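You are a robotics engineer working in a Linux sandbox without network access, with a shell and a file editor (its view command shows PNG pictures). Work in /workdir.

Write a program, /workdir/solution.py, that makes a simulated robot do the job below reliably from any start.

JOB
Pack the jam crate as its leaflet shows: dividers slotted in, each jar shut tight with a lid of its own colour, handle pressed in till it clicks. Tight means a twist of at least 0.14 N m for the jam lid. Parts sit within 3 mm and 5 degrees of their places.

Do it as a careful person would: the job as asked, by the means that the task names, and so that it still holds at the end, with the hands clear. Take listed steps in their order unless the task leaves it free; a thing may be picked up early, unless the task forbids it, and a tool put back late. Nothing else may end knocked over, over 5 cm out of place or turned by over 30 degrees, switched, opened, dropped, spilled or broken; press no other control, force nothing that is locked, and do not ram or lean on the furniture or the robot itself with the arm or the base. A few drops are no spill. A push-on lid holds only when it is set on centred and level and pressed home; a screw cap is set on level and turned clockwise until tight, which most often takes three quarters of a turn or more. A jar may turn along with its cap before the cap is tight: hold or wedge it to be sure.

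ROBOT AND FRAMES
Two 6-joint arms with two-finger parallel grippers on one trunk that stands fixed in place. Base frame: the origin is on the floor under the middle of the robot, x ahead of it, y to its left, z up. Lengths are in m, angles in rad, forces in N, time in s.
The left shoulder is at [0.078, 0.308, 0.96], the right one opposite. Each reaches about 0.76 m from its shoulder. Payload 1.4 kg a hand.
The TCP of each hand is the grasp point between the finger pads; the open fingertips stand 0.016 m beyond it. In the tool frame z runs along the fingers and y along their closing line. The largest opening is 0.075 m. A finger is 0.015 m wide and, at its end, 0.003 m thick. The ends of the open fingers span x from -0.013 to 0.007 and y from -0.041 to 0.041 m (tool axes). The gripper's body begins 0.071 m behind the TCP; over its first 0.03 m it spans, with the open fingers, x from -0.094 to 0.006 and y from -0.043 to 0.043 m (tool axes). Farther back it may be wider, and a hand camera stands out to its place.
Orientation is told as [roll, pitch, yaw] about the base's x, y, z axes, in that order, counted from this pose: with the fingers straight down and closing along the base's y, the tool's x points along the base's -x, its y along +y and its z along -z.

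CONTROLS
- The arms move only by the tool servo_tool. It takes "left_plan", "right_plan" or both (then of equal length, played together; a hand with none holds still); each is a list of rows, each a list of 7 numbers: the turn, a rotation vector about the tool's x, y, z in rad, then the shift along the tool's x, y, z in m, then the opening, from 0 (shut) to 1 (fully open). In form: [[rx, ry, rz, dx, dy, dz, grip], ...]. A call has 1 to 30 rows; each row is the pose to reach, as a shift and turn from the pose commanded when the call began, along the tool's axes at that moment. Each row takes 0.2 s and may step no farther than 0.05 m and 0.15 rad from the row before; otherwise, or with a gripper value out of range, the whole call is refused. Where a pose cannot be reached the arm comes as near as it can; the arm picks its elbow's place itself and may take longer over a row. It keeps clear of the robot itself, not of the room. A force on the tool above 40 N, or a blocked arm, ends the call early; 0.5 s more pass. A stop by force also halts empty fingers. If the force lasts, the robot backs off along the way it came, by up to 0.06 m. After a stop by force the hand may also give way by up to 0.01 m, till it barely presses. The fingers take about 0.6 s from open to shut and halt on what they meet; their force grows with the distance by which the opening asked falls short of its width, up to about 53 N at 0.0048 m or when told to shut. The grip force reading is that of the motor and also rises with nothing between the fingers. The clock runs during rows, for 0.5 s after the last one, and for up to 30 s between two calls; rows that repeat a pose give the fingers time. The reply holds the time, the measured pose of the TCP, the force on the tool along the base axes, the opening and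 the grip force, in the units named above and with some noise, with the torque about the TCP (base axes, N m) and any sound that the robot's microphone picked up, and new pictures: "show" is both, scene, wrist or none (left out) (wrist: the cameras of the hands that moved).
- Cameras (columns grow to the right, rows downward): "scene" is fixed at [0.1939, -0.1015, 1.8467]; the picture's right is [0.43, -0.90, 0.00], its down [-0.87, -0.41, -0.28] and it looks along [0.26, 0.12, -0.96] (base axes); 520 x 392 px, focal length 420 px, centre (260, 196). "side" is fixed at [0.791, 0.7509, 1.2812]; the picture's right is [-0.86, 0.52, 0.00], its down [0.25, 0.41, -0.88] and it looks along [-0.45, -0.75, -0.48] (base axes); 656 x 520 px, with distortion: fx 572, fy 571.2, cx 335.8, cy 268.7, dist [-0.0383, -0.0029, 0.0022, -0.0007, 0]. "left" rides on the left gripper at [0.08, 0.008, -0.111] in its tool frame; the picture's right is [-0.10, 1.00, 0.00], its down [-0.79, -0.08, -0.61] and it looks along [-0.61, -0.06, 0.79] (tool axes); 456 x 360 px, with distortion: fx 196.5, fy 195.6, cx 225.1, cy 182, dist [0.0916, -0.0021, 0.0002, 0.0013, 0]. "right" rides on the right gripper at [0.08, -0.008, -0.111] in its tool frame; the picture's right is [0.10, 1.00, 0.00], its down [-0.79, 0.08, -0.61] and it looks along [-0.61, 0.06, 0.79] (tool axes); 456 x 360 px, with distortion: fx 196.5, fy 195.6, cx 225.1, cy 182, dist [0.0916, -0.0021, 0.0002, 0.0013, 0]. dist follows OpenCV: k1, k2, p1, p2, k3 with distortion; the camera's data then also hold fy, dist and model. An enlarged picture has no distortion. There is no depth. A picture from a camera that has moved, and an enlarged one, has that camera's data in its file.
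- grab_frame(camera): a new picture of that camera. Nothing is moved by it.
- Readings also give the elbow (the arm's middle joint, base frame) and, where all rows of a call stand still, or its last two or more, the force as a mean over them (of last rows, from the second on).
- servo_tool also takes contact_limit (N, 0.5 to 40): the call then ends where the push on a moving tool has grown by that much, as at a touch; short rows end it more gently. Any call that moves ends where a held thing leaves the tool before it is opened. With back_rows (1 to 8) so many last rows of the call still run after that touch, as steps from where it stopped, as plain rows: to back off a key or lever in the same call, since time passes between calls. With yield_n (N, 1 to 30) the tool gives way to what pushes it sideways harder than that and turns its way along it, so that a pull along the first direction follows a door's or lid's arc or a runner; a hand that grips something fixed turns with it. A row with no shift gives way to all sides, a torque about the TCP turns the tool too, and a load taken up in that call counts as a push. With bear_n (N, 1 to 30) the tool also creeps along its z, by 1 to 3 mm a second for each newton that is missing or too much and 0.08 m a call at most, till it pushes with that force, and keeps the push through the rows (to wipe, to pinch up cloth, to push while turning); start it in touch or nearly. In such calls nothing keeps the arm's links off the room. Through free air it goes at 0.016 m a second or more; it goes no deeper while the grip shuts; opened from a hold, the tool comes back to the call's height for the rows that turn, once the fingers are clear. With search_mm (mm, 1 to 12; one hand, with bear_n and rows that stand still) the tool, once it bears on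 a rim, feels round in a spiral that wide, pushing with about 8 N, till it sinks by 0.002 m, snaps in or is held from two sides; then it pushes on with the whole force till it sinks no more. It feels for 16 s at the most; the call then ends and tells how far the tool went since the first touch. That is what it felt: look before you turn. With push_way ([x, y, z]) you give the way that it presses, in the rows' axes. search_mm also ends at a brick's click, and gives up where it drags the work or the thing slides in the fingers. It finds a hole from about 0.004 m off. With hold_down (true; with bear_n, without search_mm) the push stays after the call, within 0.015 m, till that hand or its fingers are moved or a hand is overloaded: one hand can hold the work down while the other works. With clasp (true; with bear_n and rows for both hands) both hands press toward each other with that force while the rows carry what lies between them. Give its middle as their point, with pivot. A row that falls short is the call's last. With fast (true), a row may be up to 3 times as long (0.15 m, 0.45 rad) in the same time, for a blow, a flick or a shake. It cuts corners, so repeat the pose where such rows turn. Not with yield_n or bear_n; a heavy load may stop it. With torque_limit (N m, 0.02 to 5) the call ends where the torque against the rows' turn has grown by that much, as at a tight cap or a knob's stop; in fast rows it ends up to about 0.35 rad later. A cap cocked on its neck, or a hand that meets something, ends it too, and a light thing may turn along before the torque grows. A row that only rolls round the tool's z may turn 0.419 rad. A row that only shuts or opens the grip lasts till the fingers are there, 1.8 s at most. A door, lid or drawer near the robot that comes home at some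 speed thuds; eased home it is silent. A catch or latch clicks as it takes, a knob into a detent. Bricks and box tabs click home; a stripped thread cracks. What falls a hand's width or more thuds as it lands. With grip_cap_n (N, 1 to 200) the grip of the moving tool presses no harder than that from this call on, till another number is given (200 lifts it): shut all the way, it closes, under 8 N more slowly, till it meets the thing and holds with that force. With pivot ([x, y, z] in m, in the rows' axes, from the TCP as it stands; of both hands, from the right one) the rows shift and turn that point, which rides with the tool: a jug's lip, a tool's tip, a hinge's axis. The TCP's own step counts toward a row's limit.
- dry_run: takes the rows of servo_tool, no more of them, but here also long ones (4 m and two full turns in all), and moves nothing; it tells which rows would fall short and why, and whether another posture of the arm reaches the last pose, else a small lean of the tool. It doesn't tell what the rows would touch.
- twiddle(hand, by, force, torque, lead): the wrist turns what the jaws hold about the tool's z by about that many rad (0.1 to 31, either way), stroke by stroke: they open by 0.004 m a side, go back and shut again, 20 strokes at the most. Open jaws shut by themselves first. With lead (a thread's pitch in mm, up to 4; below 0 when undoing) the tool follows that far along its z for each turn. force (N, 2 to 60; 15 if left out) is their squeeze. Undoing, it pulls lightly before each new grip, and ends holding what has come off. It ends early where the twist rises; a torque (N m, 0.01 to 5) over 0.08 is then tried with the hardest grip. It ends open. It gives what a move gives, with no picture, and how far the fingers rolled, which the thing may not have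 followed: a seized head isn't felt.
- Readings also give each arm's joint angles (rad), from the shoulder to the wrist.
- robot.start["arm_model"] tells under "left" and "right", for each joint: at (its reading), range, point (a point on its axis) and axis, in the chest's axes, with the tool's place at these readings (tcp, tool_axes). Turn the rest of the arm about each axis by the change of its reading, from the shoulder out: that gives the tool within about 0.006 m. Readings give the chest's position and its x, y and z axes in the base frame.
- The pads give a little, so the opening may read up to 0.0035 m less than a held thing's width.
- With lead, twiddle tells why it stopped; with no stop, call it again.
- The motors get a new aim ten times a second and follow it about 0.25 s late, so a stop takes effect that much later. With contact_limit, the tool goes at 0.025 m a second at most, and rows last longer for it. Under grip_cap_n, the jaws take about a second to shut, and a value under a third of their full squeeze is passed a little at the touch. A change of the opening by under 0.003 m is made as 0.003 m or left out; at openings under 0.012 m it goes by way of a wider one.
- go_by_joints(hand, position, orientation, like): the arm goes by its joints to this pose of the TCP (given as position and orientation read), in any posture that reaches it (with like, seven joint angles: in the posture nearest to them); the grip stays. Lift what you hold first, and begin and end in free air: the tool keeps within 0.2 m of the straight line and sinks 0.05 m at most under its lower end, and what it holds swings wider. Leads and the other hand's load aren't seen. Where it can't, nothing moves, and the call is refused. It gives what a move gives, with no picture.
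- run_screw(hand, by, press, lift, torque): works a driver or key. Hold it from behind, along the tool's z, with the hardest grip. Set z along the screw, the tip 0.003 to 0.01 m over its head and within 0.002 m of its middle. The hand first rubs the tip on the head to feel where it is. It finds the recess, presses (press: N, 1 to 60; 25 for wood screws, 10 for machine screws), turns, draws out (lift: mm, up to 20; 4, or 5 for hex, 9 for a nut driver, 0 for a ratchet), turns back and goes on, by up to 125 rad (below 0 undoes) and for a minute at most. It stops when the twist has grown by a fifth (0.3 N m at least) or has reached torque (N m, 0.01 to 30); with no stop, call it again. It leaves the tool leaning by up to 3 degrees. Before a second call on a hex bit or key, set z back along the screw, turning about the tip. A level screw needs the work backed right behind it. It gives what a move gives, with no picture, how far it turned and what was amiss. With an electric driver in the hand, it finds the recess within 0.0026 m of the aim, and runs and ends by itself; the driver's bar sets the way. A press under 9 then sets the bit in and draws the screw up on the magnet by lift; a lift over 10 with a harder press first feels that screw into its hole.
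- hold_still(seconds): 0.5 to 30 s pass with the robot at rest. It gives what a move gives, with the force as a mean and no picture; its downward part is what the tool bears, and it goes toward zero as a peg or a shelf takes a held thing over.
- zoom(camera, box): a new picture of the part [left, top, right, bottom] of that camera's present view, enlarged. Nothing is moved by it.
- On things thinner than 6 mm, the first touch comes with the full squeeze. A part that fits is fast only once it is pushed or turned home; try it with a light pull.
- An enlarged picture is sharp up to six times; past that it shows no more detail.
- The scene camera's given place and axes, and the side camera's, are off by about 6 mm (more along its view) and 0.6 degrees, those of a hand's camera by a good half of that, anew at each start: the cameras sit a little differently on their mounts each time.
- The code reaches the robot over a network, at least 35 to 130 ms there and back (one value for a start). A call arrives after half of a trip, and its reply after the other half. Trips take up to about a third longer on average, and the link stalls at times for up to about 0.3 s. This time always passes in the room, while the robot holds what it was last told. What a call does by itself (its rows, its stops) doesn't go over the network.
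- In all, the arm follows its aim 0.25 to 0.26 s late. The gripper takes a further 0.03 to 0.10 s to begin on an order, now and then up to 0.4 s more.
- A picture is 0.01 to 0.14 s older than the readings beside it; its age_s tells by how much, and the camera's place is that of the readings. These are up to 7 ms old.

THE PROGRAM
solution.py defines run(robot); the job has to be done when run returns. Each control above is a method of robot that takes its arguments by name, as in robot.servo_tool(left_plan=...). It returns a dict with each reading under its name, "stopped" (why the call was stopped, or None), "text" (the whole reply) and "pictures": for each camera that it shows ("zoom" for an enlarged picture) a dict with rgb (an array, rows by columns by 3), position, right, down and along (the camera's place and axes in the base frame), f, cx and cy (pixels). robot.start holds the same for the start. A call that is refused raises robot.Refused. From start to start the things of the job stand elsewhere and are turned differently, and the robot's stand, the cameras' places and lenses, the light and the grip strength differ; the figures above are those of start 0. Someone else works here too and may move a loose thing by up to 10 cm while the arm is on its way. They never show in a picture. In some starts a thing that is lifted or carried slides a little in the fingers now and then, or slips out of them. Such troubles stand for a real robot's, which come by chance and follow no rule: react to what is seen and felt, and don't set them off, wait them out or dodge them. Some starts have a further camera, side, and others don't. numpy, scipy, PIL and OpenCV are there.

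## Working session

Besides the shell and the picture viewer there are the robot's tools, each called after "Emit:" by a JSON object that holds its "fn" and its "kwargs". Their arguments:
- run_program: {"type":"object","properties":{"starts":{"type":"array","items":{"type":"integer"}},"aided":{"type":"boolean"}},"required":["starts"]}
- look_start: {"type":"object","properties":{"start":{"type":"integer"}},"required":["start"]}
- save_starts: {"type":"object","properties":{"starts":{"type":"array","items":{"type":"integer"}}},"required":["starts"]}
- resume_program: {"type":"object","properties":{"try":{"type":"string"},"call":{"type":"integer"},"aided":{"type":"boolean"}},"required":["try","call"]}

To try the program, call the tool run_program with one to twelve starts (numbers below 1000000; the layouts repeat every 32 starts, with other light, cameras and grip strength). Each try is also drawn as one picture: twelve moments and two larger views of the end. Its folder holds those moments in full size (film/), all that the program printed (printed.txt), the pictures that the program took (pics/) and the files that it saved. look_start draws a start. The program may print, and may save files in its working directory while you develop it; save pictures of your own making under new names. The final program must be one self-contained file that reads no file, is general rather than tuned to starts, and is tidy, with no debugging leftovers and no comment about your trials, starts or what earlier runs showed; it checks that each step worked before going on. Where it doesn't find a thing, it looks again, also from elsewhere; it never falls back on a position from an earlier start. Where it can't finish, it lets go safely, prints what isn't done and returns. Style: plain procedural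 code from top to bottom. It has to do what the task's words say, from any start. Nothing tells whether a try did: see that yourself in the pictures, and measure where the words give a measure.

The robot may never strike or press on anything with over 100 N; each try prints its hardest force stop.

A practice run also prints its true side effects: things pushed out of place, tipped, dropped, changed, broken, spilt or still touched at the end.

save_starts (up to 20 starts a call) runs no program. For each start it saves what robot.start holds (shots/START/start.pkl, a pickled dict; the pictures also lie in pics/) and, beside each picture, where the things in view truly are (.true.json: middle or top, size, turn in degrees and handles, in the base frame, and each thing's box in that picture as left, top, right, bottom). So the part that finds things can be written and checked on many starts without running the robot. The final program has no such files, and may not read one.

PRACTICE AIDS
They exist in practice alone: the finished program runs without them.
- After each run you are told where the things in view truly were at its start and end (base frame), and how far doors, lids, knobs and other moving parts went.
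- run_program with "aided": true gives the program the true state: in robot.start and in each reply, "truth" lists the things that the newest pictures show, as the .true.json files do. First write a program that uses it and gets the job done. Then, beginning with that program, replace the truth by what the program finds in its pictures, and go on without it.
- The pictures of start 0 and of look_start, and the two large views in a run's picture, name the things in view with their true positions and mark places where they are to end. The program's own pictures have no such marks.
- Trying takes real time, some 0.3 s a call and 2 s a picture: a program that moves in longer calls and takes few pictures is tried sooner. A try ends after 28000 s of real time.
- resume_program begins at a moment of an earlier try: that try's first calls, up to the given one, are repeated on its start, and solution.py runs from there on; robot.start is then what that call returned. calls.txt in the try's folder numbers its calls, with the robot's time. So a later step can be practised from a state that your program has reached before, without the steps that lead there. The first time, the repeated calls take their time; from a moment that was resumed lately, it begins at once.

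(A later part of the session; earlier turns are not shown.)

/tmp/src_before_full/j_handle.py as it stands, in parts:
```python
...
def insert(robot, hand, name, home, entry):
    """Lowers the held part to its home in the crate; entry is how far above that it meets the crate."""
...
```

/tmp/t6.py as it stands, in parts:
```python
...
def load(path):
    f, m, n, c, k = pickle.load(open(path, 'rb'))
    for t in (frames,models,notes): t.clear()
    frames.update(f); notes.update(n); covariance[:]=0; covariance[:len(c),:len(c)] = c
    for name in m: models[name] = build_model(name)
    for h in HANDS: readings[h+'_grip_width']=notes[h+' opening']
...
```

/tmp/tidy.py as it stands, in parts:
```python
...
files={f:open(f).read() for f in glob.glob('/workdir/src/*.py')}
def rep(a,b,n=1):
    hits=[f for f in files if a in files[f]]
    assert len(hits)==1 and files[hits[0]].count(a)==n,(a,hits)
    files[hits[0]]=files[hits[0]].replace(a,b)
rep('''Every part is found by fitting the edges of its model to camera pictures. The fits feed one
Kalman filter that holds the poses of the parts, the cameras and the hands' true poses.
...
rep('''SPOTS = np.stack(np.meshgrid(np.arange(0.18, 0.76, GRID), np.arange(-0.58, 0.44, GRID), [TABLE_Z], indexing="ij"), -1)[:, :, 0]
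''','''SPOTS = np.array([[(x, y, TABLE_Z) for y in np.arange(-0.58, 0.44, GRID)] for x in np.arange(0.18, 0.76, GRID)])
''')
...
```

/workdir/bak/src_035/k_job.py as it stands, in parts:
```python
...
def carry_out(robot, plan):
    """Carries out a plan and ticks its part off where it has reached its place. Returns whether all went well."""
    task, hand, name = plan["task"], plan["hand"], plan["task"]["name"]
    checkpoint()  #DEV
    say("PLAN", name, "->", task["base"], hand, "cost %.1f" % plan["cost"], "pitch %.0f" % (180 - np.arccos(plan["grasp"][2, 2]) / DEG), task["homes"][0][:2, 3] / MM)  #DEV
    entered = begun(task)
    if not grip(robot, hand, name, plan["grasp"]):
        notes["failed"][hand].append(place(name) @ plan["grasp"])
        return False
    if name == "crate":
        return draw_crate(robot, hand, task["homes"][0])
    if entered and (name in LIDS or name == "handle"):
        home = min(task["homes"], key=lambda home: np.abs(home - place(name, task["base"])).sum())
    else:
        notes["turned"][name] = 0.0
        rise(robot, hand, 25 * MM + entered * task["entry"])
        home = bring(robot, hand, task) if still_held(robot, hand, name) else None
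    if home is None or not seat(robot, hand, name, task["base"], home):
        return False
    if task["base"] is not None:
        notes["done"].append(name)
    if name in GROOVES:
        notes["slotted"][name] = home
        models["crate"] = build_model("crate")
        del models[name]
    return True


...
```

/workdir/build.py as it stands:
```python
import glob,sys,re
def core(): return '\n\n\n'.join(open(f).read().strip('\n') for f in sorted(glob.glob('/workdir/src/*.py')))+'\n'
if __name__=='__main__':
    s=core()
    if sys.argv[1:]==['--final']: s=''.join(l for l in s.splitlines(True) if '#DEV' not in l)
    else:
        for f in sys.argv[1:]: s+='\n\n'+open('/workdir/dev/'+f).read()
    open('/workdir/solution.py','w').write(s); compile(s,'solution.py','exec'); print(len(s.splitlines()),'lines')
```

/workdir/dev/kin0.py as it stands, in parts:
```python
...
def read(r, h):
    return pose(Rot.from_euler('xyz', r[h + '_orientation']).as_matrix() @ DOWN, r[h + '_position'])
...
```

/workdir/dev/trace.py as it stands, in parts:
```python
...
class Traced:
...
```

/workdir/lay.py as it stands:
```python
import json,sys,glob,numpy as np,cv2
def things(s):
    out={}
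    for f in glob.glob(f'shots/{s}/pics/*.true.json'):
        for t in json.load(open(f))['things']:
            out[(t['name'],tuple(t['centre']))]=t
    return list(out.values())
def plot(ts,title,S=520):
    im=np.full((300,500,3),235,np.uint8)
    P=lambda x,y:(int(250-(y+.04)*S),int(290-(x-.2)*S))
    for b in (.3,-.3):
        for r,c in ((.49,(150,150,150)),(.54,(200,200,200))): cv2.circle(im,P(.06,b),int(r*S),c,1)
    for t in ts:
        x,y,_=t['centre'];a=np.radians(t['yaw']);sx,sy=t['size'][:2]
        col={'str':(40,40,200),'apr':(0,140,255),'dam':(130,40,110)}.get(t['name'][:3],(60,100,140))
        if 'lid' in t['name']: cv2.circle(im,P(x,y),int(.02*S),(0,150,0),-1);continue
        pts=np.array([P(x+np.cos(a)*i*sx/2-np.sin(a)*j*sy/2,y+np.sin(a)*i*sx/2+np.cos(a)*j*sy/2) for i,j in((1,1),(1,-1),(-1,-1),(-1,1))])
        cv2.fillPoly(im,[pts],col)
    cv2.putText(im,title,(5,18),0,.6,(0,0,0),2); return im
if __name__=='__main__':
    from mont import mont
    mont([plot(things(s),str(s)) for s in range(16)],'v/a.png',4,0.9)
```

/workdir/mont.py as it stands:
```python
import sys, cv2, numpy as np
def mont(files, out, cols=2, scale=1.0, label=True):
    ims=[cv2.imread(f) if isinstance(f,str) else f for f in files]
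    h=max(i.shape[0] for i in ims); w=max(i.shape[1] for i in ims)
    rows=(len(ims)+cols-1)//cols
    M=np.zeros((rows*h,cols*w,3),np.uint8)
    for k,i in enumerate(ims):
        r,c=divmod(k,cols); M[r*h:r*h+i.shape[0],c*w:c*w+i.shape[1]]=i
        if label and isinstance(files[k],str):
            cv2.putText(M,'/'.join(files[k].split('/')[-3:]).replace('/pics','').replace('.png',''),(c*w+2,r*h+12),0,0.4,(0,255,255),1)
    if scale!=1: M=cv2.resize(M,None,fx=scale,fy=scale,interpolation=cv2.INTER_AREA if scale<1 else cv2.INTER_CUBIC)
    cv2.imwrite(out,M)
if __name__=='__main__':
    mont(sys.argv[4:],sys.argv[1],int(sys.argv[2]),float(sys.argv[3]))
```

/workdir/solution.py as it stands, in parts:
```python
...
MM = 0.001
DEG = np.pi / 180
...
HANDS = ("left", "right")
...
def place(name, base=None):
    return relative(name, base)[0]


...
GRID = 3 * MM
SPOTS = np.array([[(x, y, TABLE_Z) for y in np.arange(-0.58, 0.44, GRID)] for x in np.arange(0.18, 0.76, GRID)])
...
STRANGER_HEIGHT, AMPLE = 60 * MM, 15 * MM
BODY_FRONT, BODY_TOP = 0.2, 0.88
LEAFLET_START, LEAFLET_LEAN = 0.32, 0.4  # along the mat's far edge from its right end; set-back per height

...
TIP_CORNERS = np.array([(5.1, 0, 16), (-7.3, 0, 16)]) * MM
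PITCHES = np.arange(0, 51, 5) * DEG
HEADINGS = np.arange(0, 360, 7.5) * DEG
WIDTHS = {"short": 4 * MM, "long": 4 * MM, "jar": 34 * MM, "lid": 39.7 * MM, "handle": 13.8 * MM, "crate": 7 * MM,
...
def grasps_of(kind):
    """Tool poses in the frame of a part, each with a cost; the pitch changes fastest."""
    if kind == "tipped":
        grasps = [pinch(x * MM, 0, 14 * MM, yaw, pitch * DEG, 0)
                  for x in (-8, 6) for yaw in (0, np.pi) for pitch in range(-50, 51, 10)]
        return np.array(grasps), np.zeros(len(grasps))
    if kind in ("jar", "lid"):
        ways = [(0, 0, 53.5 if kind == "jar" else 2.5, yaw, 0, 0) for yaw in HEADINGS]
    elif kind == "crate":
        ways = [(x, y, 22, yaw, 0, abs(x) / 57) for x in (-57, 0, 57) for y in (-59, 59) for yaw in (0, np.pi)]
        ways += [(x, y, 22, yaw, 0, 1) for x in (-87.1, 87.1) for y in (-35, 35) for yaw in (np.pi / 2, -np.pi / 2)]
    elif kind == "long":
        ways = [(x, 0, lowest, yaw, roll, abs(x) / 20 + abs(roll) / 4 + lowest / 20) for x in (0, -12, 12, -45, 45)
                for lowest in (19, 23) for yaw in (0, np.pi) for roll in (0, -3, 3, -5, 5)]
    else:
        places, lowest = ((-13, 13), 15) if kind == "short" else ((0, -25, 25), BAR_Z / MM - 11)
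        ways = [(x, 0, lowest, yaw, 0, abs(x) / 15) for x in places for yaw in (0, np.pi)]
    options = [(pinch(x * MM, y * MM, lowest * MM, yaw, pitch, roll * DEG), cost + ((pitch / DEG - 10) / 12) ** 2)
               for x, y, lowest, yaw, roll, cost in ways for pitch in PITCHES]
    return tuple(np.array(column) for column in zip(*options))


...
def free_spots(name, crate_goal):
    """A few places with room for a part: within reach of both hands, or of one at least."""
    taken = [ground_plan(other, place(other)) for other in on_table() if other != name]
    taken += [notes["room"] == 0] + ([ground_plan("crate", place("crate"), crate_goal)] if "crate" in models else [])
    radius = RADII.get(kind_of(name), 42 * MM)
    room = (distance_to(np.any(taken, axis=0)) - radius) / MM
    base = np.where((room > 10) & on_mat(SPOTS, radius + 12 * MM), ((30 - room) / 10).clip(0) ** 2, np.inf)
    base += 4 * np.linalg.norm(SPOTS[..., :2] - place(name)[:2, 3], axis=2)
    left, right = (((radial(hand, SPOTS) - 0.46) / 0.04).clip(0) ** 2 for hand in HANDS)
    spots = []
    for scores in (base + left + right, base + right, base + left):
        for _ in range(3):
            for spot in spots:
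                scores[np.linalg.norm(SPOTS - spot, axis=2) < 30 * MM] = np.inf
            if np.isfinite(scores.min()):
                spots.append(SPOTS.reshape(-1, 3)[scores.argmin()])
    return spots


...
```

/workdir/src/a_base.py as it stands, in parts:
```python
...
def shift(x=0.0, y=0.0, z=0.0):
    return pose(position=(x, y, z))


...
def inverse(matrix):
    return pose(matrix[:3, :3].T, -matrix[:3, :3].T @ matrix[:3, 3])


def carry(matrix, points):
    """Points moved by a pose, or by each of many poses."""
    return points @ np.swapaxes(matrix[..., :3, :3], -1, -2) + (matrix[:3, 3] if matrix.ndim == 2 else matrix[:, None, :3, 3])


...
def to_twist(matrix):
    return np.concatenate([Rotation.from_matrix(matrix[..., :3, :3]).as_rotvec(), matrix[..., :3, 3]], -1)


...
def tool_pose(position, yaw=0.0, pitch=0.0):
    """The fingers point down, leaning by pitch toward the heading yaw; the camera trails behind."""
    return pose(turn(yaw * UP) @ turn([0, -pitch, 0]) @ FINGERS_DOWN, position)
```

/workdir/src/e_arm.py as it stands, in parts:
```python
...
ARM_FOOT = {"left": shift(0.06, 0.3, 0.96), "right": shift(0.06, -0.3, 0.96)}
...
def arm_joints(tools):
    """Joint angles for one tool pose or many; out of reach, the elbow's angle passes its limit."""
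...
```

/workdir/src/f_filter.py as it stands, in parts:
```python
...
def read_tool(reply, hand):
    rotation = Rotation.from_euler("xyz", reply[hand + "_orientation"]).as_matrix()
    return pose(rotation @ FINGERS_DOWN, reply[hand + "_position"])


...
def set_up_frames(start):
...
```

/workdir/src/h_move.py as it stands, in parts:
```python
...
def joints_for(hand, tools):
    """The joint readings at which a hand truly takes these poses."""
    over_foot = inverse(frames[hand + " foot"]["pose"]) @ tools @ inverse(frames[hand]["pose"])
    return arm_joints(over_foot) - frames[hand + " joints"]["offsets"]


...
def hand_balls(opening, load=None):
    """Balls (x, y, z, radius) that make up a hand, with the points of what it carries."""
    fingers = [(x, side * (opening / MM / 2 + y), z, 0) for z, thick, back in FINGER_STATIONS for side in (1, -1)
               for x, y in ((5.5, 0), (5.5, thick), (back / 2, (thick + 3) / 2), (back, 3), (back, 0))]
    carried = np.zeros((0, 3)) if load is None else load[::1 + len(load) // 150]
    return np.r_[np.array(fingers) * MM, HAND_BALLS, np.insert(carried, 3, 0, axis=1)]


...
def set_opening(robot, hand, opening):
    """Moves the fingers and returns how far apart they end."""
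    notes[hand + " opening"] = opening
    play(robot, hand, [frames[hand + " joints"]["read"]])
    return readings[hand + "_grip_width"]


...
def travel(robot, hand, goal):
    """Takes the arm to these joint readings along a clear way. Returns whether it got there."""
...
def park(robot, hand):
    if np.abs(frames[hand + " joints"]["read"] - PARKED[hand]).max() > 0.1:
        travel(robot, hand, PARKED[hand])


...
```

```bash
cd /workdir && cat runs/037_start26/dry.txt | cut -c1-900; python3 - <<'E'
from mont import mont
mont([f'shots/{s}/pics/000_side.png' for s in (26,20,17,18)],'v/a.png',2,0.8)
E
```

```text
(0.3, -0.1, 0.76) 40 0 ['stopped', 'text', 'every row is in reach', 'truth', 'pictures'] every row is in reach
(0.2, -0.1, 0.76) 40 0 ['stopped', 'text', 'right hand would fall short', 'truth', 'pictures'] right hand would fall short: row 2 (row 2: the arm would meet the robot's body; short by 0.012 m and 0.0 rad; no clear posture reaches the last pose from here; it does with the tool turned by [-0.175, 0.192, 0.0] rad about the base axes)
(0.224, -0.3, 0.76) 0 0 ['stopped', 'text', 'every row is in reach', 'truth', 'pictures'] every row is in reach
(0.224, -0.3, 0.76) 0 -25 ['stopped', 'text', 'every row is in reach', 'truth', 'pictures'] every row is in reach
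(0.206, 0.098, 0.76) 70 0 ['stopped', 'text', 'right hand would fall short', 'truth', 'pictures'] right hand would fall short: row 2 (row 2: the arm would meet the robot's body; short by 0.018 m and 0.0 rad; no clear posture reaches the last pose from here; it does with the tool turned by [-0.105, 0.244, 0.0] rad about the base axes)
(0.206, -0.1, 0.76) 0 -30 ['stopped', 'text', 'every row is in reach', 'truth', 'pictures'] every row is in reach
at [0.54926, 0.28571, 0.0, 1.55858, 1.29189, 1.5619, 0.54716]
range [[-2.58309, 3.01942], [-1.53589, 2.05949], [0.0, 0.0], [0.03491, 3.05433], [-1.53589, 1.53589], [0.03491, 3.10669], [-2.05949, 2.05949]]
point [[0.06, -0.3, -0.0409], [0.077, -0.2895, 0.0], [0.077, -0.2895, 0.0], [0.1405, -0.2507, 0.2533], [0.3555, -0.1191, 0.2449], [0.3896, -0.0983, 0.1711], [0.3559, -0.1185, 0.1356]]
axis [[0.0, 0.0, 1.0], [-0.522, 0.8529, 0.0], [0.0, 0.0, 0.0], [-0.522, 0.8529, 0.0], [-0.522, 0.8529, 0.0], [-0.8529, -0.522, -0.0054], [0.0, 0.0104, -0.9999]]
slides [False, False, False, False, False, False, False]
tcp [0.3119, -0.1173, 0.0046]
tool_axes [[-1.0, -0.0021, 0.0], [-0.0021, 0.9999, 0.0104], [0.0, 0.0104, -0.9999]]
```

View /workdir/v/a.png

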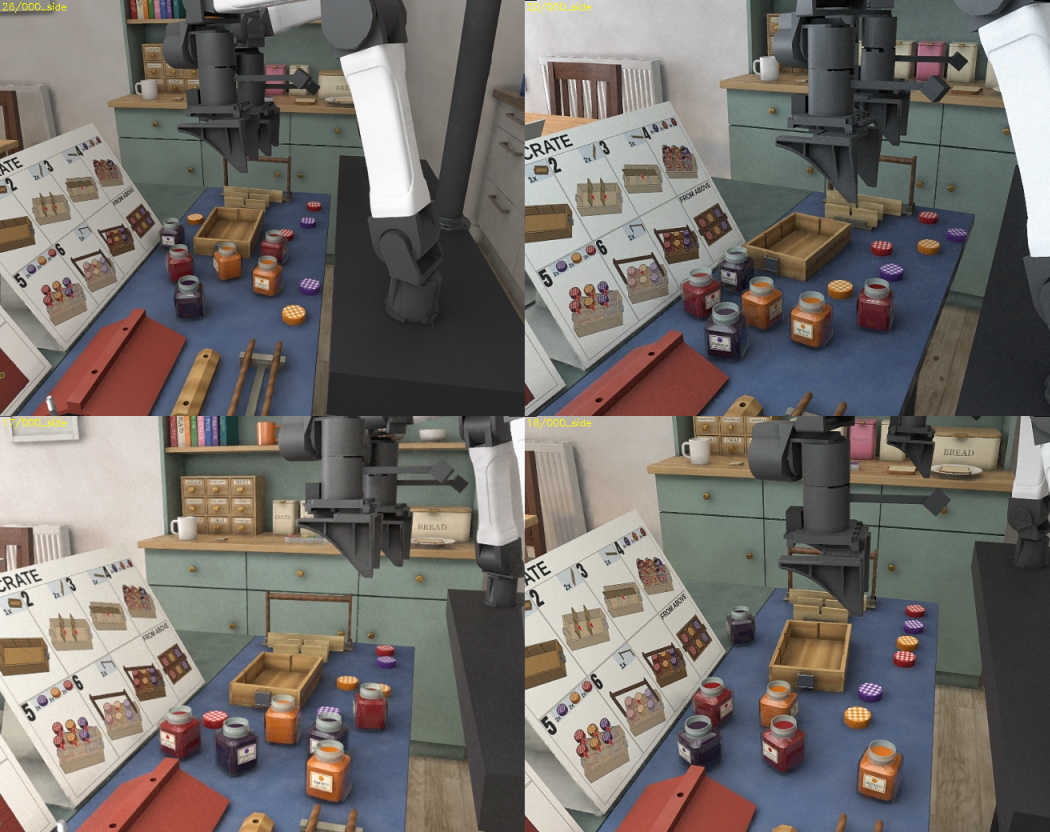

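```bash
cd /workdir && cat > /tmp/slab.py <<'E'
import pickle,numpy as np,cv2,sys
sys.path.insert(0,'/workdir')
from scipy.optimize import minimize
from mont import mont
cams=[]
for s in list(range(28))+[58,90]:
    st=pickle.load(open(f'shots/{s}/start.pkl','rb'))
    for c in ('scene','side'):
        if c in st['pictures']:
            p=st['pictures'][c]; g=cv2.GaussianBlur(np.log(np.asarray(p['rgb'],np.float32).mean(2)+10),(0,0),1.5)
            cams.append((s,c,p,np.hypot(cv2.Sobel(g,-1,1,0),cv2.Sobel(g,-1,0,1)).clip(0,1)))
def proj(p,X):
    R=np.array([p['right'],p['down'],p['along']]); v=(X-p['position'])@R.T; u=v[:,:2]/v[:,2:].clip(.05)
    u=u*(1+p.get('dist',[0])[0]*(u**2).sum(1,keepdims=True).clip(0,1)); return u*p['f']+(p['cx']-.5,p['cy']-.5)
def val(X,kinds=('scene','side')):
    t=0
    for s,c,p,G in cams:
        if c in kinds: t+=cv2.remap(G,*proj(p,X).astype(np.float32).T[:,None],cv2.INTER_LINEAR).mean()
    return t
ys=np.linspace(-.38,.38,60)
xs,zs=np.arange(.12,.21,.002),np.arange(.74,.92,.002)
M=np.array([[val(np.c_[np.full(60,x),ys,np.full(60,z)]) for x in xs] for z in zs])
from scipy.ndimage import maximum_filter
for i,j in sorted(np.argwhere(M==maximum_filter(M,7)),key=lambda a:-M[tuple(a)])[:4]: print('x %.3f z %.3f %.1f'%(xs[j],zs[i],M[i,j]))
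E
python3 /tmp/slab.py
cat > dev/e20.py <<'E'
def run(robot):
    robot = Traced(robot); set_up_frames(robot.start)
    for hand in HANDS: park(robot, hand)
    hand = 'right'; res = []
    travel(robot, hand, joints_for(hand, tool_pose((0.3, -0.2, 0.95), 0.3, 0)))
    set_opening(robot, hand, 0.054)
    def dry(T):
        now = read_tool(readings, hand)
        rows = np.insert(to_twist(inverse(now) @ np.array([shift(0.08, 0, 0.1) @ T, shift(0.08, 0, 0) @ T, T])), 6, 0.72, axis=1)
        return robot.robot.dry_run(right_plan=rows.tolist())['text']
    for y, z, yaw, pitch in [(-0.1, 0.755, a, b) for a in (0, 30, 60, 90, 130, 160) for b in (-30, -15, 0, 15)] + [(-0.1, z, a, 0) for z in (0.8, 0.84, 0.87, 0.89) for a in (0, 90)] + [(-0.3, 0.755, a, b) for a in (0, 60) for b in (-30, -15, 0, 15)]:
        lo, hi, why = 0.12, 0.312, ''
        for _ in range(6):
            x = (lo + hi) / 2; t = dry(tool_pose((x, y, z), yaw * DEG, pitch * DEG))
            if 'every row' in t: hi = x
            else: lo, why = x, t
        res.append((hi, y, z, yaw, pitch, why))
    pickle.dump(res, open('dry.pkl', 'wb'))
E
python3 build.py trace.py e20.py
```

```text
x 0.168 z 0.806 24.2
x 0.164 z 0.862 20.0
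x 0.184 z 0.854 16.2
x 0.208 z 0.918 14.5
2029 lines
```

Emit:
{"fn": "run_program", "kwargs": {"starts": [26], "aided": true}}

```text
start 26: the program ran to its end; ended at 30 s after 244 calls; force stops 0; side effects: none; picture: runs/038_start26/film.png
truly, at the start (base frame, m): jam crate middle [0.404, -0.09, 0.76], turned -89.0 degrees; short divider middle [0.404, -0.245, 0.763], turned -4.0 degrees; short divider middle [0.401, -0.285, 0.763], turned -4.0 degrees; long divider middle [0.398, -0.325, 0.763], turned -4.0 degrees; strawberry jam jar middle [0.289, 0.0, 0.773], turned -104.0 degrees; strawberry jam jar middle [0.462, 0.095, 0.773], turned -61.0 degrees; apricot jam jar middle [0.371, 0.072, 0.773], turned 124.0 degrees; apricot jam jar middle [0.284, 0.112, 0.773], turned 165.0 degrees; damson jam jar middle [0.522, -0.023, 0.773], turned 180.0 degrees; damson jam jar middle [0.405, 0.203, 0.773], turned 105.0 degrees; jam lid middle [0.279, -0.113, 0.747], turned 73.0 degrees; jam lid middle [0.224, -0.301, 0.747], turned 99.0 degrees; jam lid middle [0.226, 0.19, 0.747], turned 29.0 degrees; jam lid middle [0.517, -0.166, 0.747], turned -143.0 degrees; jam lid middle [0.231, -0.191, 0.747], turned 0.0 degrees; jam lid middle [0.206, 0.098, 0.747], turned -104.0 degrees
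truly, at the end (base frame, m): jam crate middle [0.404, -0.09, 0.76], turned -89.0 degrees; short divider middle [0.404, -0.245, 0.763], turned -4.0 degrees; short divider middle [0.401, -0.285, 0.763], turned -4.0 degrees; long divider middle [0.398, -0.325, 0.763], turned -4.0 degrees; strawberry jam jar middle [0.289, 0.0, 0.773], turned -104.0 degrees; strawberry jam jar middle [0.462, 0.095, 0.773], turned -61.0 degrees; apricot jam jar middle [0.371, 0.072, 0.773], turned 124.0 degrees; apricot jam jar middle [0.284, 0.112, 0.773], turned 165.0 degrees; damson jam jar middle [0.522, -0.023, 0.773], turned 180.0 degrees; damson jam jar middle [0.405, 0.203, 0.773], turned 105.0 degrees; jam lid middle [0.279, -0.113, 0.747], turned 73.0 degrees; jam lid middle [0.224, -0.301, 0.747], turned 99.0 degrees; jam lid middle [0.226, 0.19, 0.747], turned 29.0 degrees; jam lid middle [0.517, -0.166, 0.747], turned -143.0 degrees; jam lid middle [0.231, -0.191, 0.747], turned 0.0 degrees; jam lid middle [0.206, 0.098, 0.747], turned -104.0 degrees
```

```bash
cd /workdir && cat dev/st.py | head -30; cat > /tmp/dry.py <<'E'
import sys,pickle; sys.path.insert(0,'/workdir')
import build; exec(build.core())
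for x,y,z,yaw,pitch,why in pickle.load(open('runs/038_start26/dry.pkl','rb')):
    T=tool_pose((x,y,z),yaw*DEG,pitch*DEG); b=hand_balls(.054); P=carry(T,b[:,:3]); r=b[:,3]
    cam=(b[:,0]>.01)
    def gap(m):
        d=np.c_[P[m,0]-.166,np.maximum(P[m,2]-.865,.805-P[m,2])]
        return (np.where((d>0).all(1),np.linalg.norm(d,axis=1),d.max(1))-r[m]).min()/MM
    q=arm_joints(inverse(ARM_FOOT['right'])@T)
    print('y%.1f z%.3f yaw%4d pitch%4d x %.3f gap hand %4.0f cam %4.0f'%(y,z,yaw,pitch,x,gap(~cam),gap(cam)),q.round(2), why.partition('(row')[2][4:].partition(';')[0][-28:])
E
python3 /tmp/dry.py
```

```text
import sys; sys.path.insert(0,'/workdir'); sys.path.insert(0,'/workdir/dev')
import pickle, build, numpy as np
np.set_printoptions(precision=3, suppress=True, linewidth=200)
exec(compile(build.core(),'core','exec'))
def tw(T):
    t = to_twist(T); return np.r_[t[:3] / DEG, t[3:] / MM]
def load_state(path):
    f, m, n, c, k = pickle.load(open(path, 'rb'))
    for t in (frames,models,notes): t.clear()
    frames.update(f); notes.update(n); covariance[:] = 0; covariance[:len(c), :len(c)] = c
    for name in m: models[name] = build_model(name)
    for h in HANDS: readings[h+'_grip_width']=notes[h+' opening']
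import json
def load_view(path,camera='scene'):
    j=json.load(open(path+'.json')); im=cv2.imread(path+'.png')[:,:,::-1]
    return {"camera":camera+" camera","image":cv2.GaussianBlur(np.asarray(im,np.float32),(0,0),0.7),"arms":np.zeros((0,4)),"f":j["f"],"centre":np.array([j['cx'],j['cy']])-0.5}
def say(*a): pass
y-0.1 z0.755 yaw   0 pitch -30 x 0.147 gap hand    4 cam    7 [ 0.77  0.7   0.58 -0.88  0.35 -0.69]  would meet the robot's body
y-0.1 z0.755 yaw   0 pitch -15 x 0.156 gap hand   -1 cam    1 [ 0.83  0.51  0.74 -1.07  0.19 -0.82]  would meet the robot's body
y-0.1 z0.755 yaw   0 pitch   0 x 0.243 gap hand   61 cam  -14 [ 0.72  0.49  0.64 -1.14 -0.   -0.72]  would meet the robot's body
y-0.1 z0.755 yaw   0 pitch  15 x 0.291 gap hand   77 cam  -10 [ 0.71  0.45  0.7  -1.34 -0.17 -0.7 ]  would meet the robot's body
y-0.1 z0.755 yaw  30 pitch -30 x 0.171 gap hand   -0 cam   13 [ 0.88  0.83  0.3  -0.63  0.17 -0.31]  would meet the robot's body
y-0.1 z0.755 yaw  30 pitch -15 x 0.186 gap hand    2 cam    4 [ 0.88  0.63  0.51 -0.89  0.09 -0.35]  would meet the robot's body
y-0.1 z0.755 yaw  30 pitch   0 x 0.219 gap hand   22 cam  -14 [ 0.84  0.48  0.67 -1.15 -0.   -0.32]  would meet the robot's body
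y-0.1 z0.755 yaw  30 pitch  15 x 0.276 gap hand   67 cam  -10 [ 0.75  0.41  0.76 -1.43 -0.06 -0.22]  would meet the robot's body
y-0.1 z0.755 yaw  60 pitch -30 x 0.198 gap hand   -0 cam   21 [ 0.99  0.9   0.15 -0.53 -0.03  0.05]  would meet the robot's body
y-0.1 z0.755 yaw  60 pitch -15 x 0.204 gap hand   -3 cam    7 [ 0.97  0.68  0.42 -0.83 -0.02  0.07]  would meet the robot's body
y-0.1 z0.755 yaw  60 pitch   0 x 0.213 gap hand   -1 cam  -13 [ 0.94  0.48  0.68 -1.15 -0.    0.11]  would meet the robot's body
y-0.1 z0.755 yaw  60 pitch  15 x 0.228 gap hand    7 cam  -16 [ 0.87  0.33  0.91 -1.49  0.05  0.17]  would meet the robot's body
y-0.1 z0.755 yaw  90 pitch -30 x 0.213 gap hand   -0 cam   36 [ 1.13  0.87  0.21 -0.6  -0.22  0.39]  would meet the robot's body
y-0.1 z0.755 yaw  90 pitch -15 x 0.216 gap hand   -2 cam   34 [ 1.07  0.65  0.46 -0.88 -0.12  0.49]  would meet the robot's body
y-0.1 z0.755 yaw  90 pitch   0 x 0.216 gap hand   -2 cam   29 [ 1.    0.46  0.7  -1.16 -0.    0.57]  would meet the robot's body
y-0.1 z0.755 yaw  90 pitch  15 x 0.216 gap hand   -2 cam   28 [ 0.91  0.31  0.93 -1.45  0.16  0.65]  would meet the robot's body
y-0.1 z0.755 yaw 130 pitch -30 x 0.267 gap hand  -17 cam   66 [ 1.16  0.73  0.48 -0.96 -0.47  1.05]  would meet the robot's body
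y-0.1 z0.755 yaw 130 pitch -15 x 0.273 gap hand    4 cam   93 [ 1.03  0.58  0.59 -1.08 -0.25  1.22]  would meet the robot's body
y-0.1 z0.755 yaw 130 pitch   0 x 0.264 gap hand    6 cam  104 [ 0.93  0.47  0.69 -1.16 -0.    1.34]  would meet the robot's body
y-0.1 z0.755 yaw 130 pitch  15 x 0.252 gap hand    9 cam  111 [ 0.8   0.4   0.76 -1.2   0.26  1.46]  would meet the robot's body
y-0.1 z0.755 yaw 160 pitch -30 x 0.300 gap hand  -20 cam   89 [ 1.09  0.58  0.81 -1.47 -0.52  1.72]  would meet the robot's body
y-0.1 z0.755 yaw 160 pitch -15 x 0.282 gap hand   -3 cam  101 [ 1.02  0.46  0.82 -1.34 -0.26  1.78]  would meet the robot's body
y-0.1 z0.755 yaw 160 pitch   0 x 0.312 gap hand   44 cam  161 [ 0.8   0.49  0.65 -1.14 -0.    2.  ] s end (1 is at the shoulder)
y-0.1 z0.755 yaw 160 pitch  15 x 0.312 gap hand   64 cam  189 [ 0.67  0.56  0.5  -0.92  0.22  2.14] s end (1 is at the shoulder)
y-0.1 z0.800 yaw   0 pitch   0 x 0.168 gap hand   -4 cam   31 [ 0.92  0.2   0.82 -1.03 -0.   -0.92]  would meet the robot's body
y-0.1 z0.800 yaw  90 pitch   0 x 0.216 gap hand   -2 cam   51 [ 1.    0.32  0.66 -0.98 -0.    0.57]  would meet the robot's body
y-0.1 z0.840 yaw   0 pitch   0 x 0.168 gap hand   -4 cam   71 [ 0.92  0.09  0.75 -0.84 -0.   -0.92]  would meet the robot's body
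y-0.1 z0.840 yaw  90 pitch   0 x 0.198 gap hand   -5 cam   76 [ 1.06  0.19  0.63 -0.82 -0.    0.51]  would meet the robot's body
y-0.1 z0.870 yaw   0 pitch   0 x 0.168 gap hand   -4 cam  101 [ 0.92  0.02  0.68 -0.71 -0.   -0.92]  would meet the robot's body
y-0.1 z0.870 yaw  90 pitch   0 x 0.192 gap hand   -5 cam  104 [ 1.07  0.12  0.58 -0.7  -0.    0.5 ]  would meet the robot's body
y-0.1 z0.890 yaw   0 pitch   0 x 0.123 gap hand    9 cam  121 [ 1.08 -0.11  0.72 -0.61 -0.   -1.08] 
y-0.1 z0.890 yaw  90 pitch   0 x 0.123 gap hand    9 cam  121 [ 1.32 -0.01  0.63 -0.62 -0.    0.25] 
y-0.3 z0.755 yaw   0 pitch -30 x 0.147 gap hand    4 cam    7 [ 0.    0.58  0.91 -0.97 -0.    0.  ]  would meet the robot's body
y-0.3 z0.755 yaw   0 pitch -15 x 0.165 gap hand    7 cam    1 [ 0.    0.35  1.06 -1.15 -0.    0.  ]  would meet the robot's body
y-0.3 z0.755 yaw   0 pitch   0 x 0.204 gap hand   22 cam  -14 [ 0.    0.2   1.13 -1.33 -0.    0.  ]  would meet the robot's body
y-0.3 z0.755 yaw   0 pitch  15 x 0.291 gap hand   77 cam  -10 [ 0.    0.24  1.04 -1.54 -0.    0.  ]  would meet the robot's body
y-0.3 z0.755 yaw  60 pitch -30 x 0.198 gap hand   -0 cam   21 [ 0.49  0.59  0.85 -0.99 -0.27  0.5 ]  would meet the robot's body
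y-0.3 z0.755 yaw  60 pitch -15 x 0.204 gap hand   -3 cam    7 [ 0.38  0.36  1.03 -1.18 -0.16  0.65]  would meet the robot's body
y-0.3 z0.755 yaw  60 pitch   0 x 0.213 gap hand   -1 cam  -13 [ 0.21  0.17  1.17 -1.34 -0.    0.83]  would meet the robot's body
y-0.3 z0.755 yaw  60 pitch  15 x 0.228 gap hand    7 cam  -16 [-0.    0.08  1.25 -1.46  0.23  1.03]  would meet the robot's body
```

```bash
cd /workdir
cat > /tmp/p3.py <<'E'
exec(open('/tmp/tidy.py').read().split("rep('''Every part")[0])
rep("BODY_FRONT, BODY_TOP = 0.2, 0.88\n","BODY_FRONT, BODY_TOP = 0.185, 0.88  # the slab that carries the arms, with a margin\n")
rep("PITCHES = np.arange(0, 51, 5) * DEG\n","PITCHES = np.arange(-30, 51, 5) * DEG  # below zero for jars and lids only: that keeps the camera off the slab\n")
rep('''               for x, y, lowest, yaw, roll, cost in ways for pitch in PITCHES]
''','''               for x, y, lowest, yaw, roll, cost in ways for pitch in PITCHES if pitch >= 0 or kind in ("jar", "lid")]
''')
rep("for x in np.arange(0.18, 0.76, GRID)])","for x in np.arange(0.135, 0.76, GRID)])")
rep('''    base += 4 * np.linalg.norm(SPOTS[..., :2] - place(name)[:2, 3], axis=2)
''','''    base += 4 * np.linalg.norm(SPOTS[..., :2] - place(name)[:2, 3], axis=2)
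    base += ((BODY_FRONT + 0.12 - SPOTS[..., 0]) / 0.04).clip(0) ** 2
''')
for f,s in files.items(): open(f,'w').write(s)
E
python3 /tmp/p3.py; cat dev/mockall.sh; nproc; (for s in 26 20 23 25 16 0; do python3 dev/mock.py - $s 2>&1 | tail -4 & done; wait); grep PLAN /tmp/mock26/trace.txt | cut -c1-110
```

```text
#!/bin/bash
# plan costs of the mock on the 16 seen layouts
cd /workdir; for s in $(seq 0 15); do echo $s; done | xargs -P 4 -I{} sh -c 'timeout 500 python3 dev/mock.py - {} 2>&1 | grep -v "^start" | tr "\n" " " | cut -c1-150 > /tmp/mo{}.txt'
for s in $(seq 0 15); do echo "$s: $(cat /tmp/mo$s.txt) plans $(grep -c PLAN /tmp/mock$s/trace.txt) | $(grep PLAN /tmp/mock$s/trace.txt | sed -E 's/.*PLAN ([a-z]+).*-> ([A-Za-z]+).*cost ([0-9.]+) pitch ([0-9]+).*/\1>\2:\3@\4/' | awk -F'[:@]' '$2>4.5||$3>25{printf "%s ", $0}')"; done
2
The crate is packed.
start 20 sim 842 s real 74 s
The crate is packed.
start 23 sim 802 s real 76 s
The crate is packed.
start 16 sim 828 s real 81 s
The crate is packed.
start 25 sim 845 s real 85 s
The crate is packed.
start 0 sim 882 s real 87 s
The crate is packed.
start 26 sim 811 s real 93 s
[14 41s] PLAN short divider 1 -> crate right cost 1.9 pitch 10 [-28.5   0. ]
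[40 69s] PLAN short divider 2 -> crate right cost 1.9 pitch 10 [28.5  0. ]
[66 95s] PLAN long divider -> crate right cost 3.3 pitch 11 [0. 0.]
[92 122s] PLAN jar red 1 -> crate right cost 0.0 pitch 10 [-57.   28.7]
[108 141s] PLAN jar red 2 -> crate left cost 0.0 pitch 10 [-57.  -28.7]
[125 167s] PLAN jar orange 1 -> crate right cost 0.0 pitch 10 [ 0.  28.7]
[143 196s] PLAN jar orange 2 -> crate right cost 0.0 pitch 10 [  0.  -28.7]
[159 219s] PLAN jar purple 1 -> crate right cost 1.6 pitch 25 [57.  28.7]
[176 241s] PLAN jar purple 2 -> crate left cost 1.6 pitch 25 [ 57.  -28.7]
[193 268s] PLAN lid red 1 -> jar red 2 right cost 0.1 pitch 10 [0. 0.]
[262 344s] PLAN lid red 2 -> jar red 1 right cost 0.2 pitch 10 [0. 0.]
[301 393s] PLAN lid red 2 -> jar red 1 right cost 0.2 pitch 10 [0. 0.]
[336 429s] PLAN lid purple 1 -> jar purple 1 right cost 9.0 pitch 45 [0. 0.]
[375 478s] PLAN lid purple 1 -> jar purple 1 right cost 0.3 pitch 10 [0. 0.]
[410 514s] PLAN lid orange 2 -> jar orange 2 left cost 9.5 pitch 45 [0. 0.]
[449 565s] PLAN lid orange 2 -> jar orange 2 left cost 0.5 pitch 15 [0. 0.]
[484 602s] PLAN lid orange 1 -> jar orange 1 left cost 14.8 pitch 50 [0. 0.]
[523 648s] PLAN lid orange 1 -> jar orange 1 right cost 1.7 pitch 10 [0. 0.]
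[558 684s] PLAN lid purple 2 -> None left cost 19.9 pitch 30 [303.  92.]
[575 711s] PLAN lid purple 2 -> jar purple 2 right cost 1.6 pitch 10 [0. 0.]
[632 778s] PLAN handle -> crate right cost 0.0 pitch 10 [0. 0.]
```

```bash
cd /workdir && ls runs/035_start23/film; awk '{print}' runs/035_start23/calls.txt | sed -n '1,3p;700,703p' | cut -c1-200; ls runs/035_start23/pics | wc -l
```

```text
00_0s.png
01_55s.png
02_100s.png
03_176s.png
04_275s.png
05_421s.png
06_608s.png
07_755s.png
08_932s.png
09_1206s.png
10_1483s.png
11_1776s.png
1 3.4 s servo_tool
2 7.6 s servo_tool
3 7.7 s zoom
700 633.2 s servo_tool
701 634.4 s servo_tool
702 634.5 s zoom
703 639.2 s servo_tool
1072
```

View /workdir/runs/035_start23/film.png

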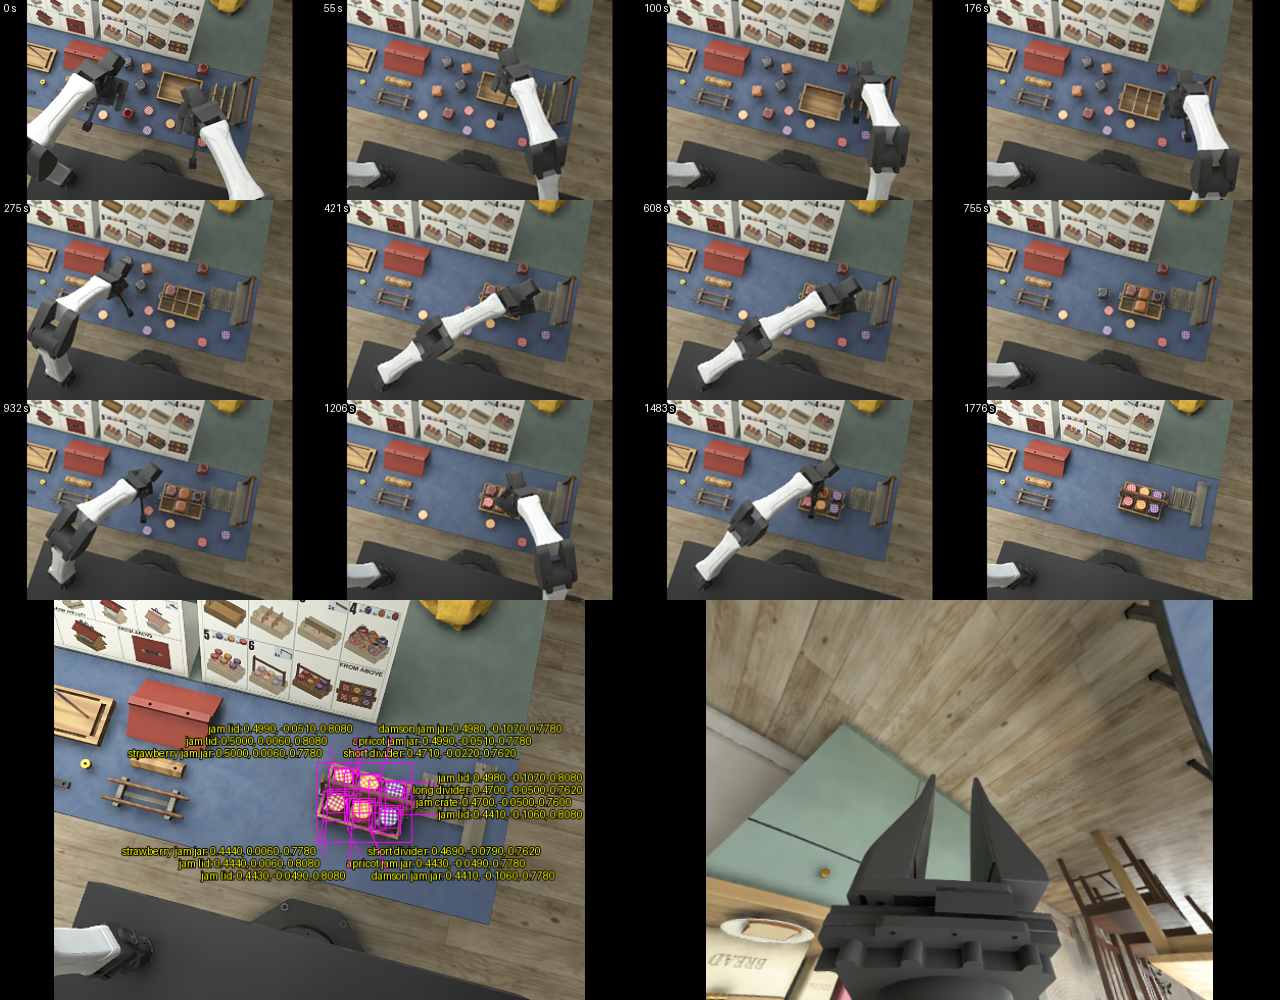

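```bash
cd /workdir && cat runs/03[134]_start*/trace.txt | grep PLAN | sed -E 's/.*PLAN ([a-z]+).*-> ([A-Za-z]+).*cost ([0-9.]+) pitch ([0-9]+).*/\1>\2 \4/' | sort | uniq -c | awk '{a[$2]=a[$2]" "$3":"$1} END{for(k in a) print k, a[k]}'; grep PLAN /tmp/mock23/trace.txt | cut -c1-110 | head -14
```

```text
lid>jar  0:1 10:75 15:36 20:21 25:8 30:4 35:1 40:3 45:1 5:3
lid>None  10:17 20:1 25:3 5:1
short>crate  10:37 15:11
long>crate  11:12 16:5 21:1 7:7
handle>crate  10:6 15:9 20:7 25:2
crate>None  10:16 15:1 20:3 25:1
jar>None  10:5 15:5
jar>crate  10:29 15:31 20:29 25:27 30:12 35:15 40:8 45:1 5:1
[14 42s] PLAN crate -> None right cost 0.0 pitch 10 [465. -50.]
[30 61s] PLAN short divider 1 -> crate right cost 1.9 pitch 10 [-28.5   0. ]
[56 88s] PLAN short divider 2 -> crate right cost 1.9 pitch 10 [28.5  0. ]
[82 114s] PLAN long divider -> crate right cost 3.3 pitch 11 [0. 0.]
[108 141s] PLAN jar red 1 -> crate left cost 0.7 pitch 20 [-57.   28.7]
[126 168s] PLAN jar orange 2 -> crate left cost 1.6 pitch 25 [ 0.  28.7]
[142 191s] PLAN jar orange 1 -> crate left cost 1.6 pitch 25 [  0.  -28.7]
[158 210s] PLAN jar red 2 -> crate right cost 4.3 pitch 35 [-57.  -28.7]
[176 239s] PLAN jar purple 1 -> crate left cost 4.3 pitch 35 [57.  28.7]
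[193 267s] PLAN jar purple 2 -> crate left cost 1.6 pitch 25 [ 57.  -28.7]
[209 287s] PLAN lid red 1 -> jar red 2 right cost 0.2 pitch 10 [0. 0.]
[262 347s] PLAN lid purple 2 -> jar purple 2 right cost 0.2 pitch 10 [0. 0.]
[301 390s] PLAN lid purple 2 -> jar purple 2 right cost 0.2 pitch 10 [0. 0.]
[336 426s] PLAN lid orange 1 -> jar orange 2 right cost 0.3 pitch 15 [0. 0.]
```

```bash
cd /workdir && sed -i 's/"pitch %.0f" % (180 - np.arccos(plan\["grasp"\]\[2, 2\]) \/ DEG)/"pitch %.0f" % (np.arcsin(-plan["grasp"][2, 0]) \/ DEG)/' src/k_job.py && grep -n '"pitch' src/k_job.py | cut -c1-220 && python3 - <<'E'
import sys; sys.path.insert(0,'/workdir')
import build; exec(build.core())
print(np.arcsin(-tool_pose((0,0,0),1,0.3)[2,0]))
E
python3 build.py trace.py
```

```text
107:    say("PLAN", name, "->", task["base"], hand, "cost %.1f" % plan["cost"], "pitch %.0f" % (np.arcsin(-plan["grasp"][2, 0]) / DEG), task["homes"][0][:2, 3] / MM)  #DEV
0.3
2010 lines
```

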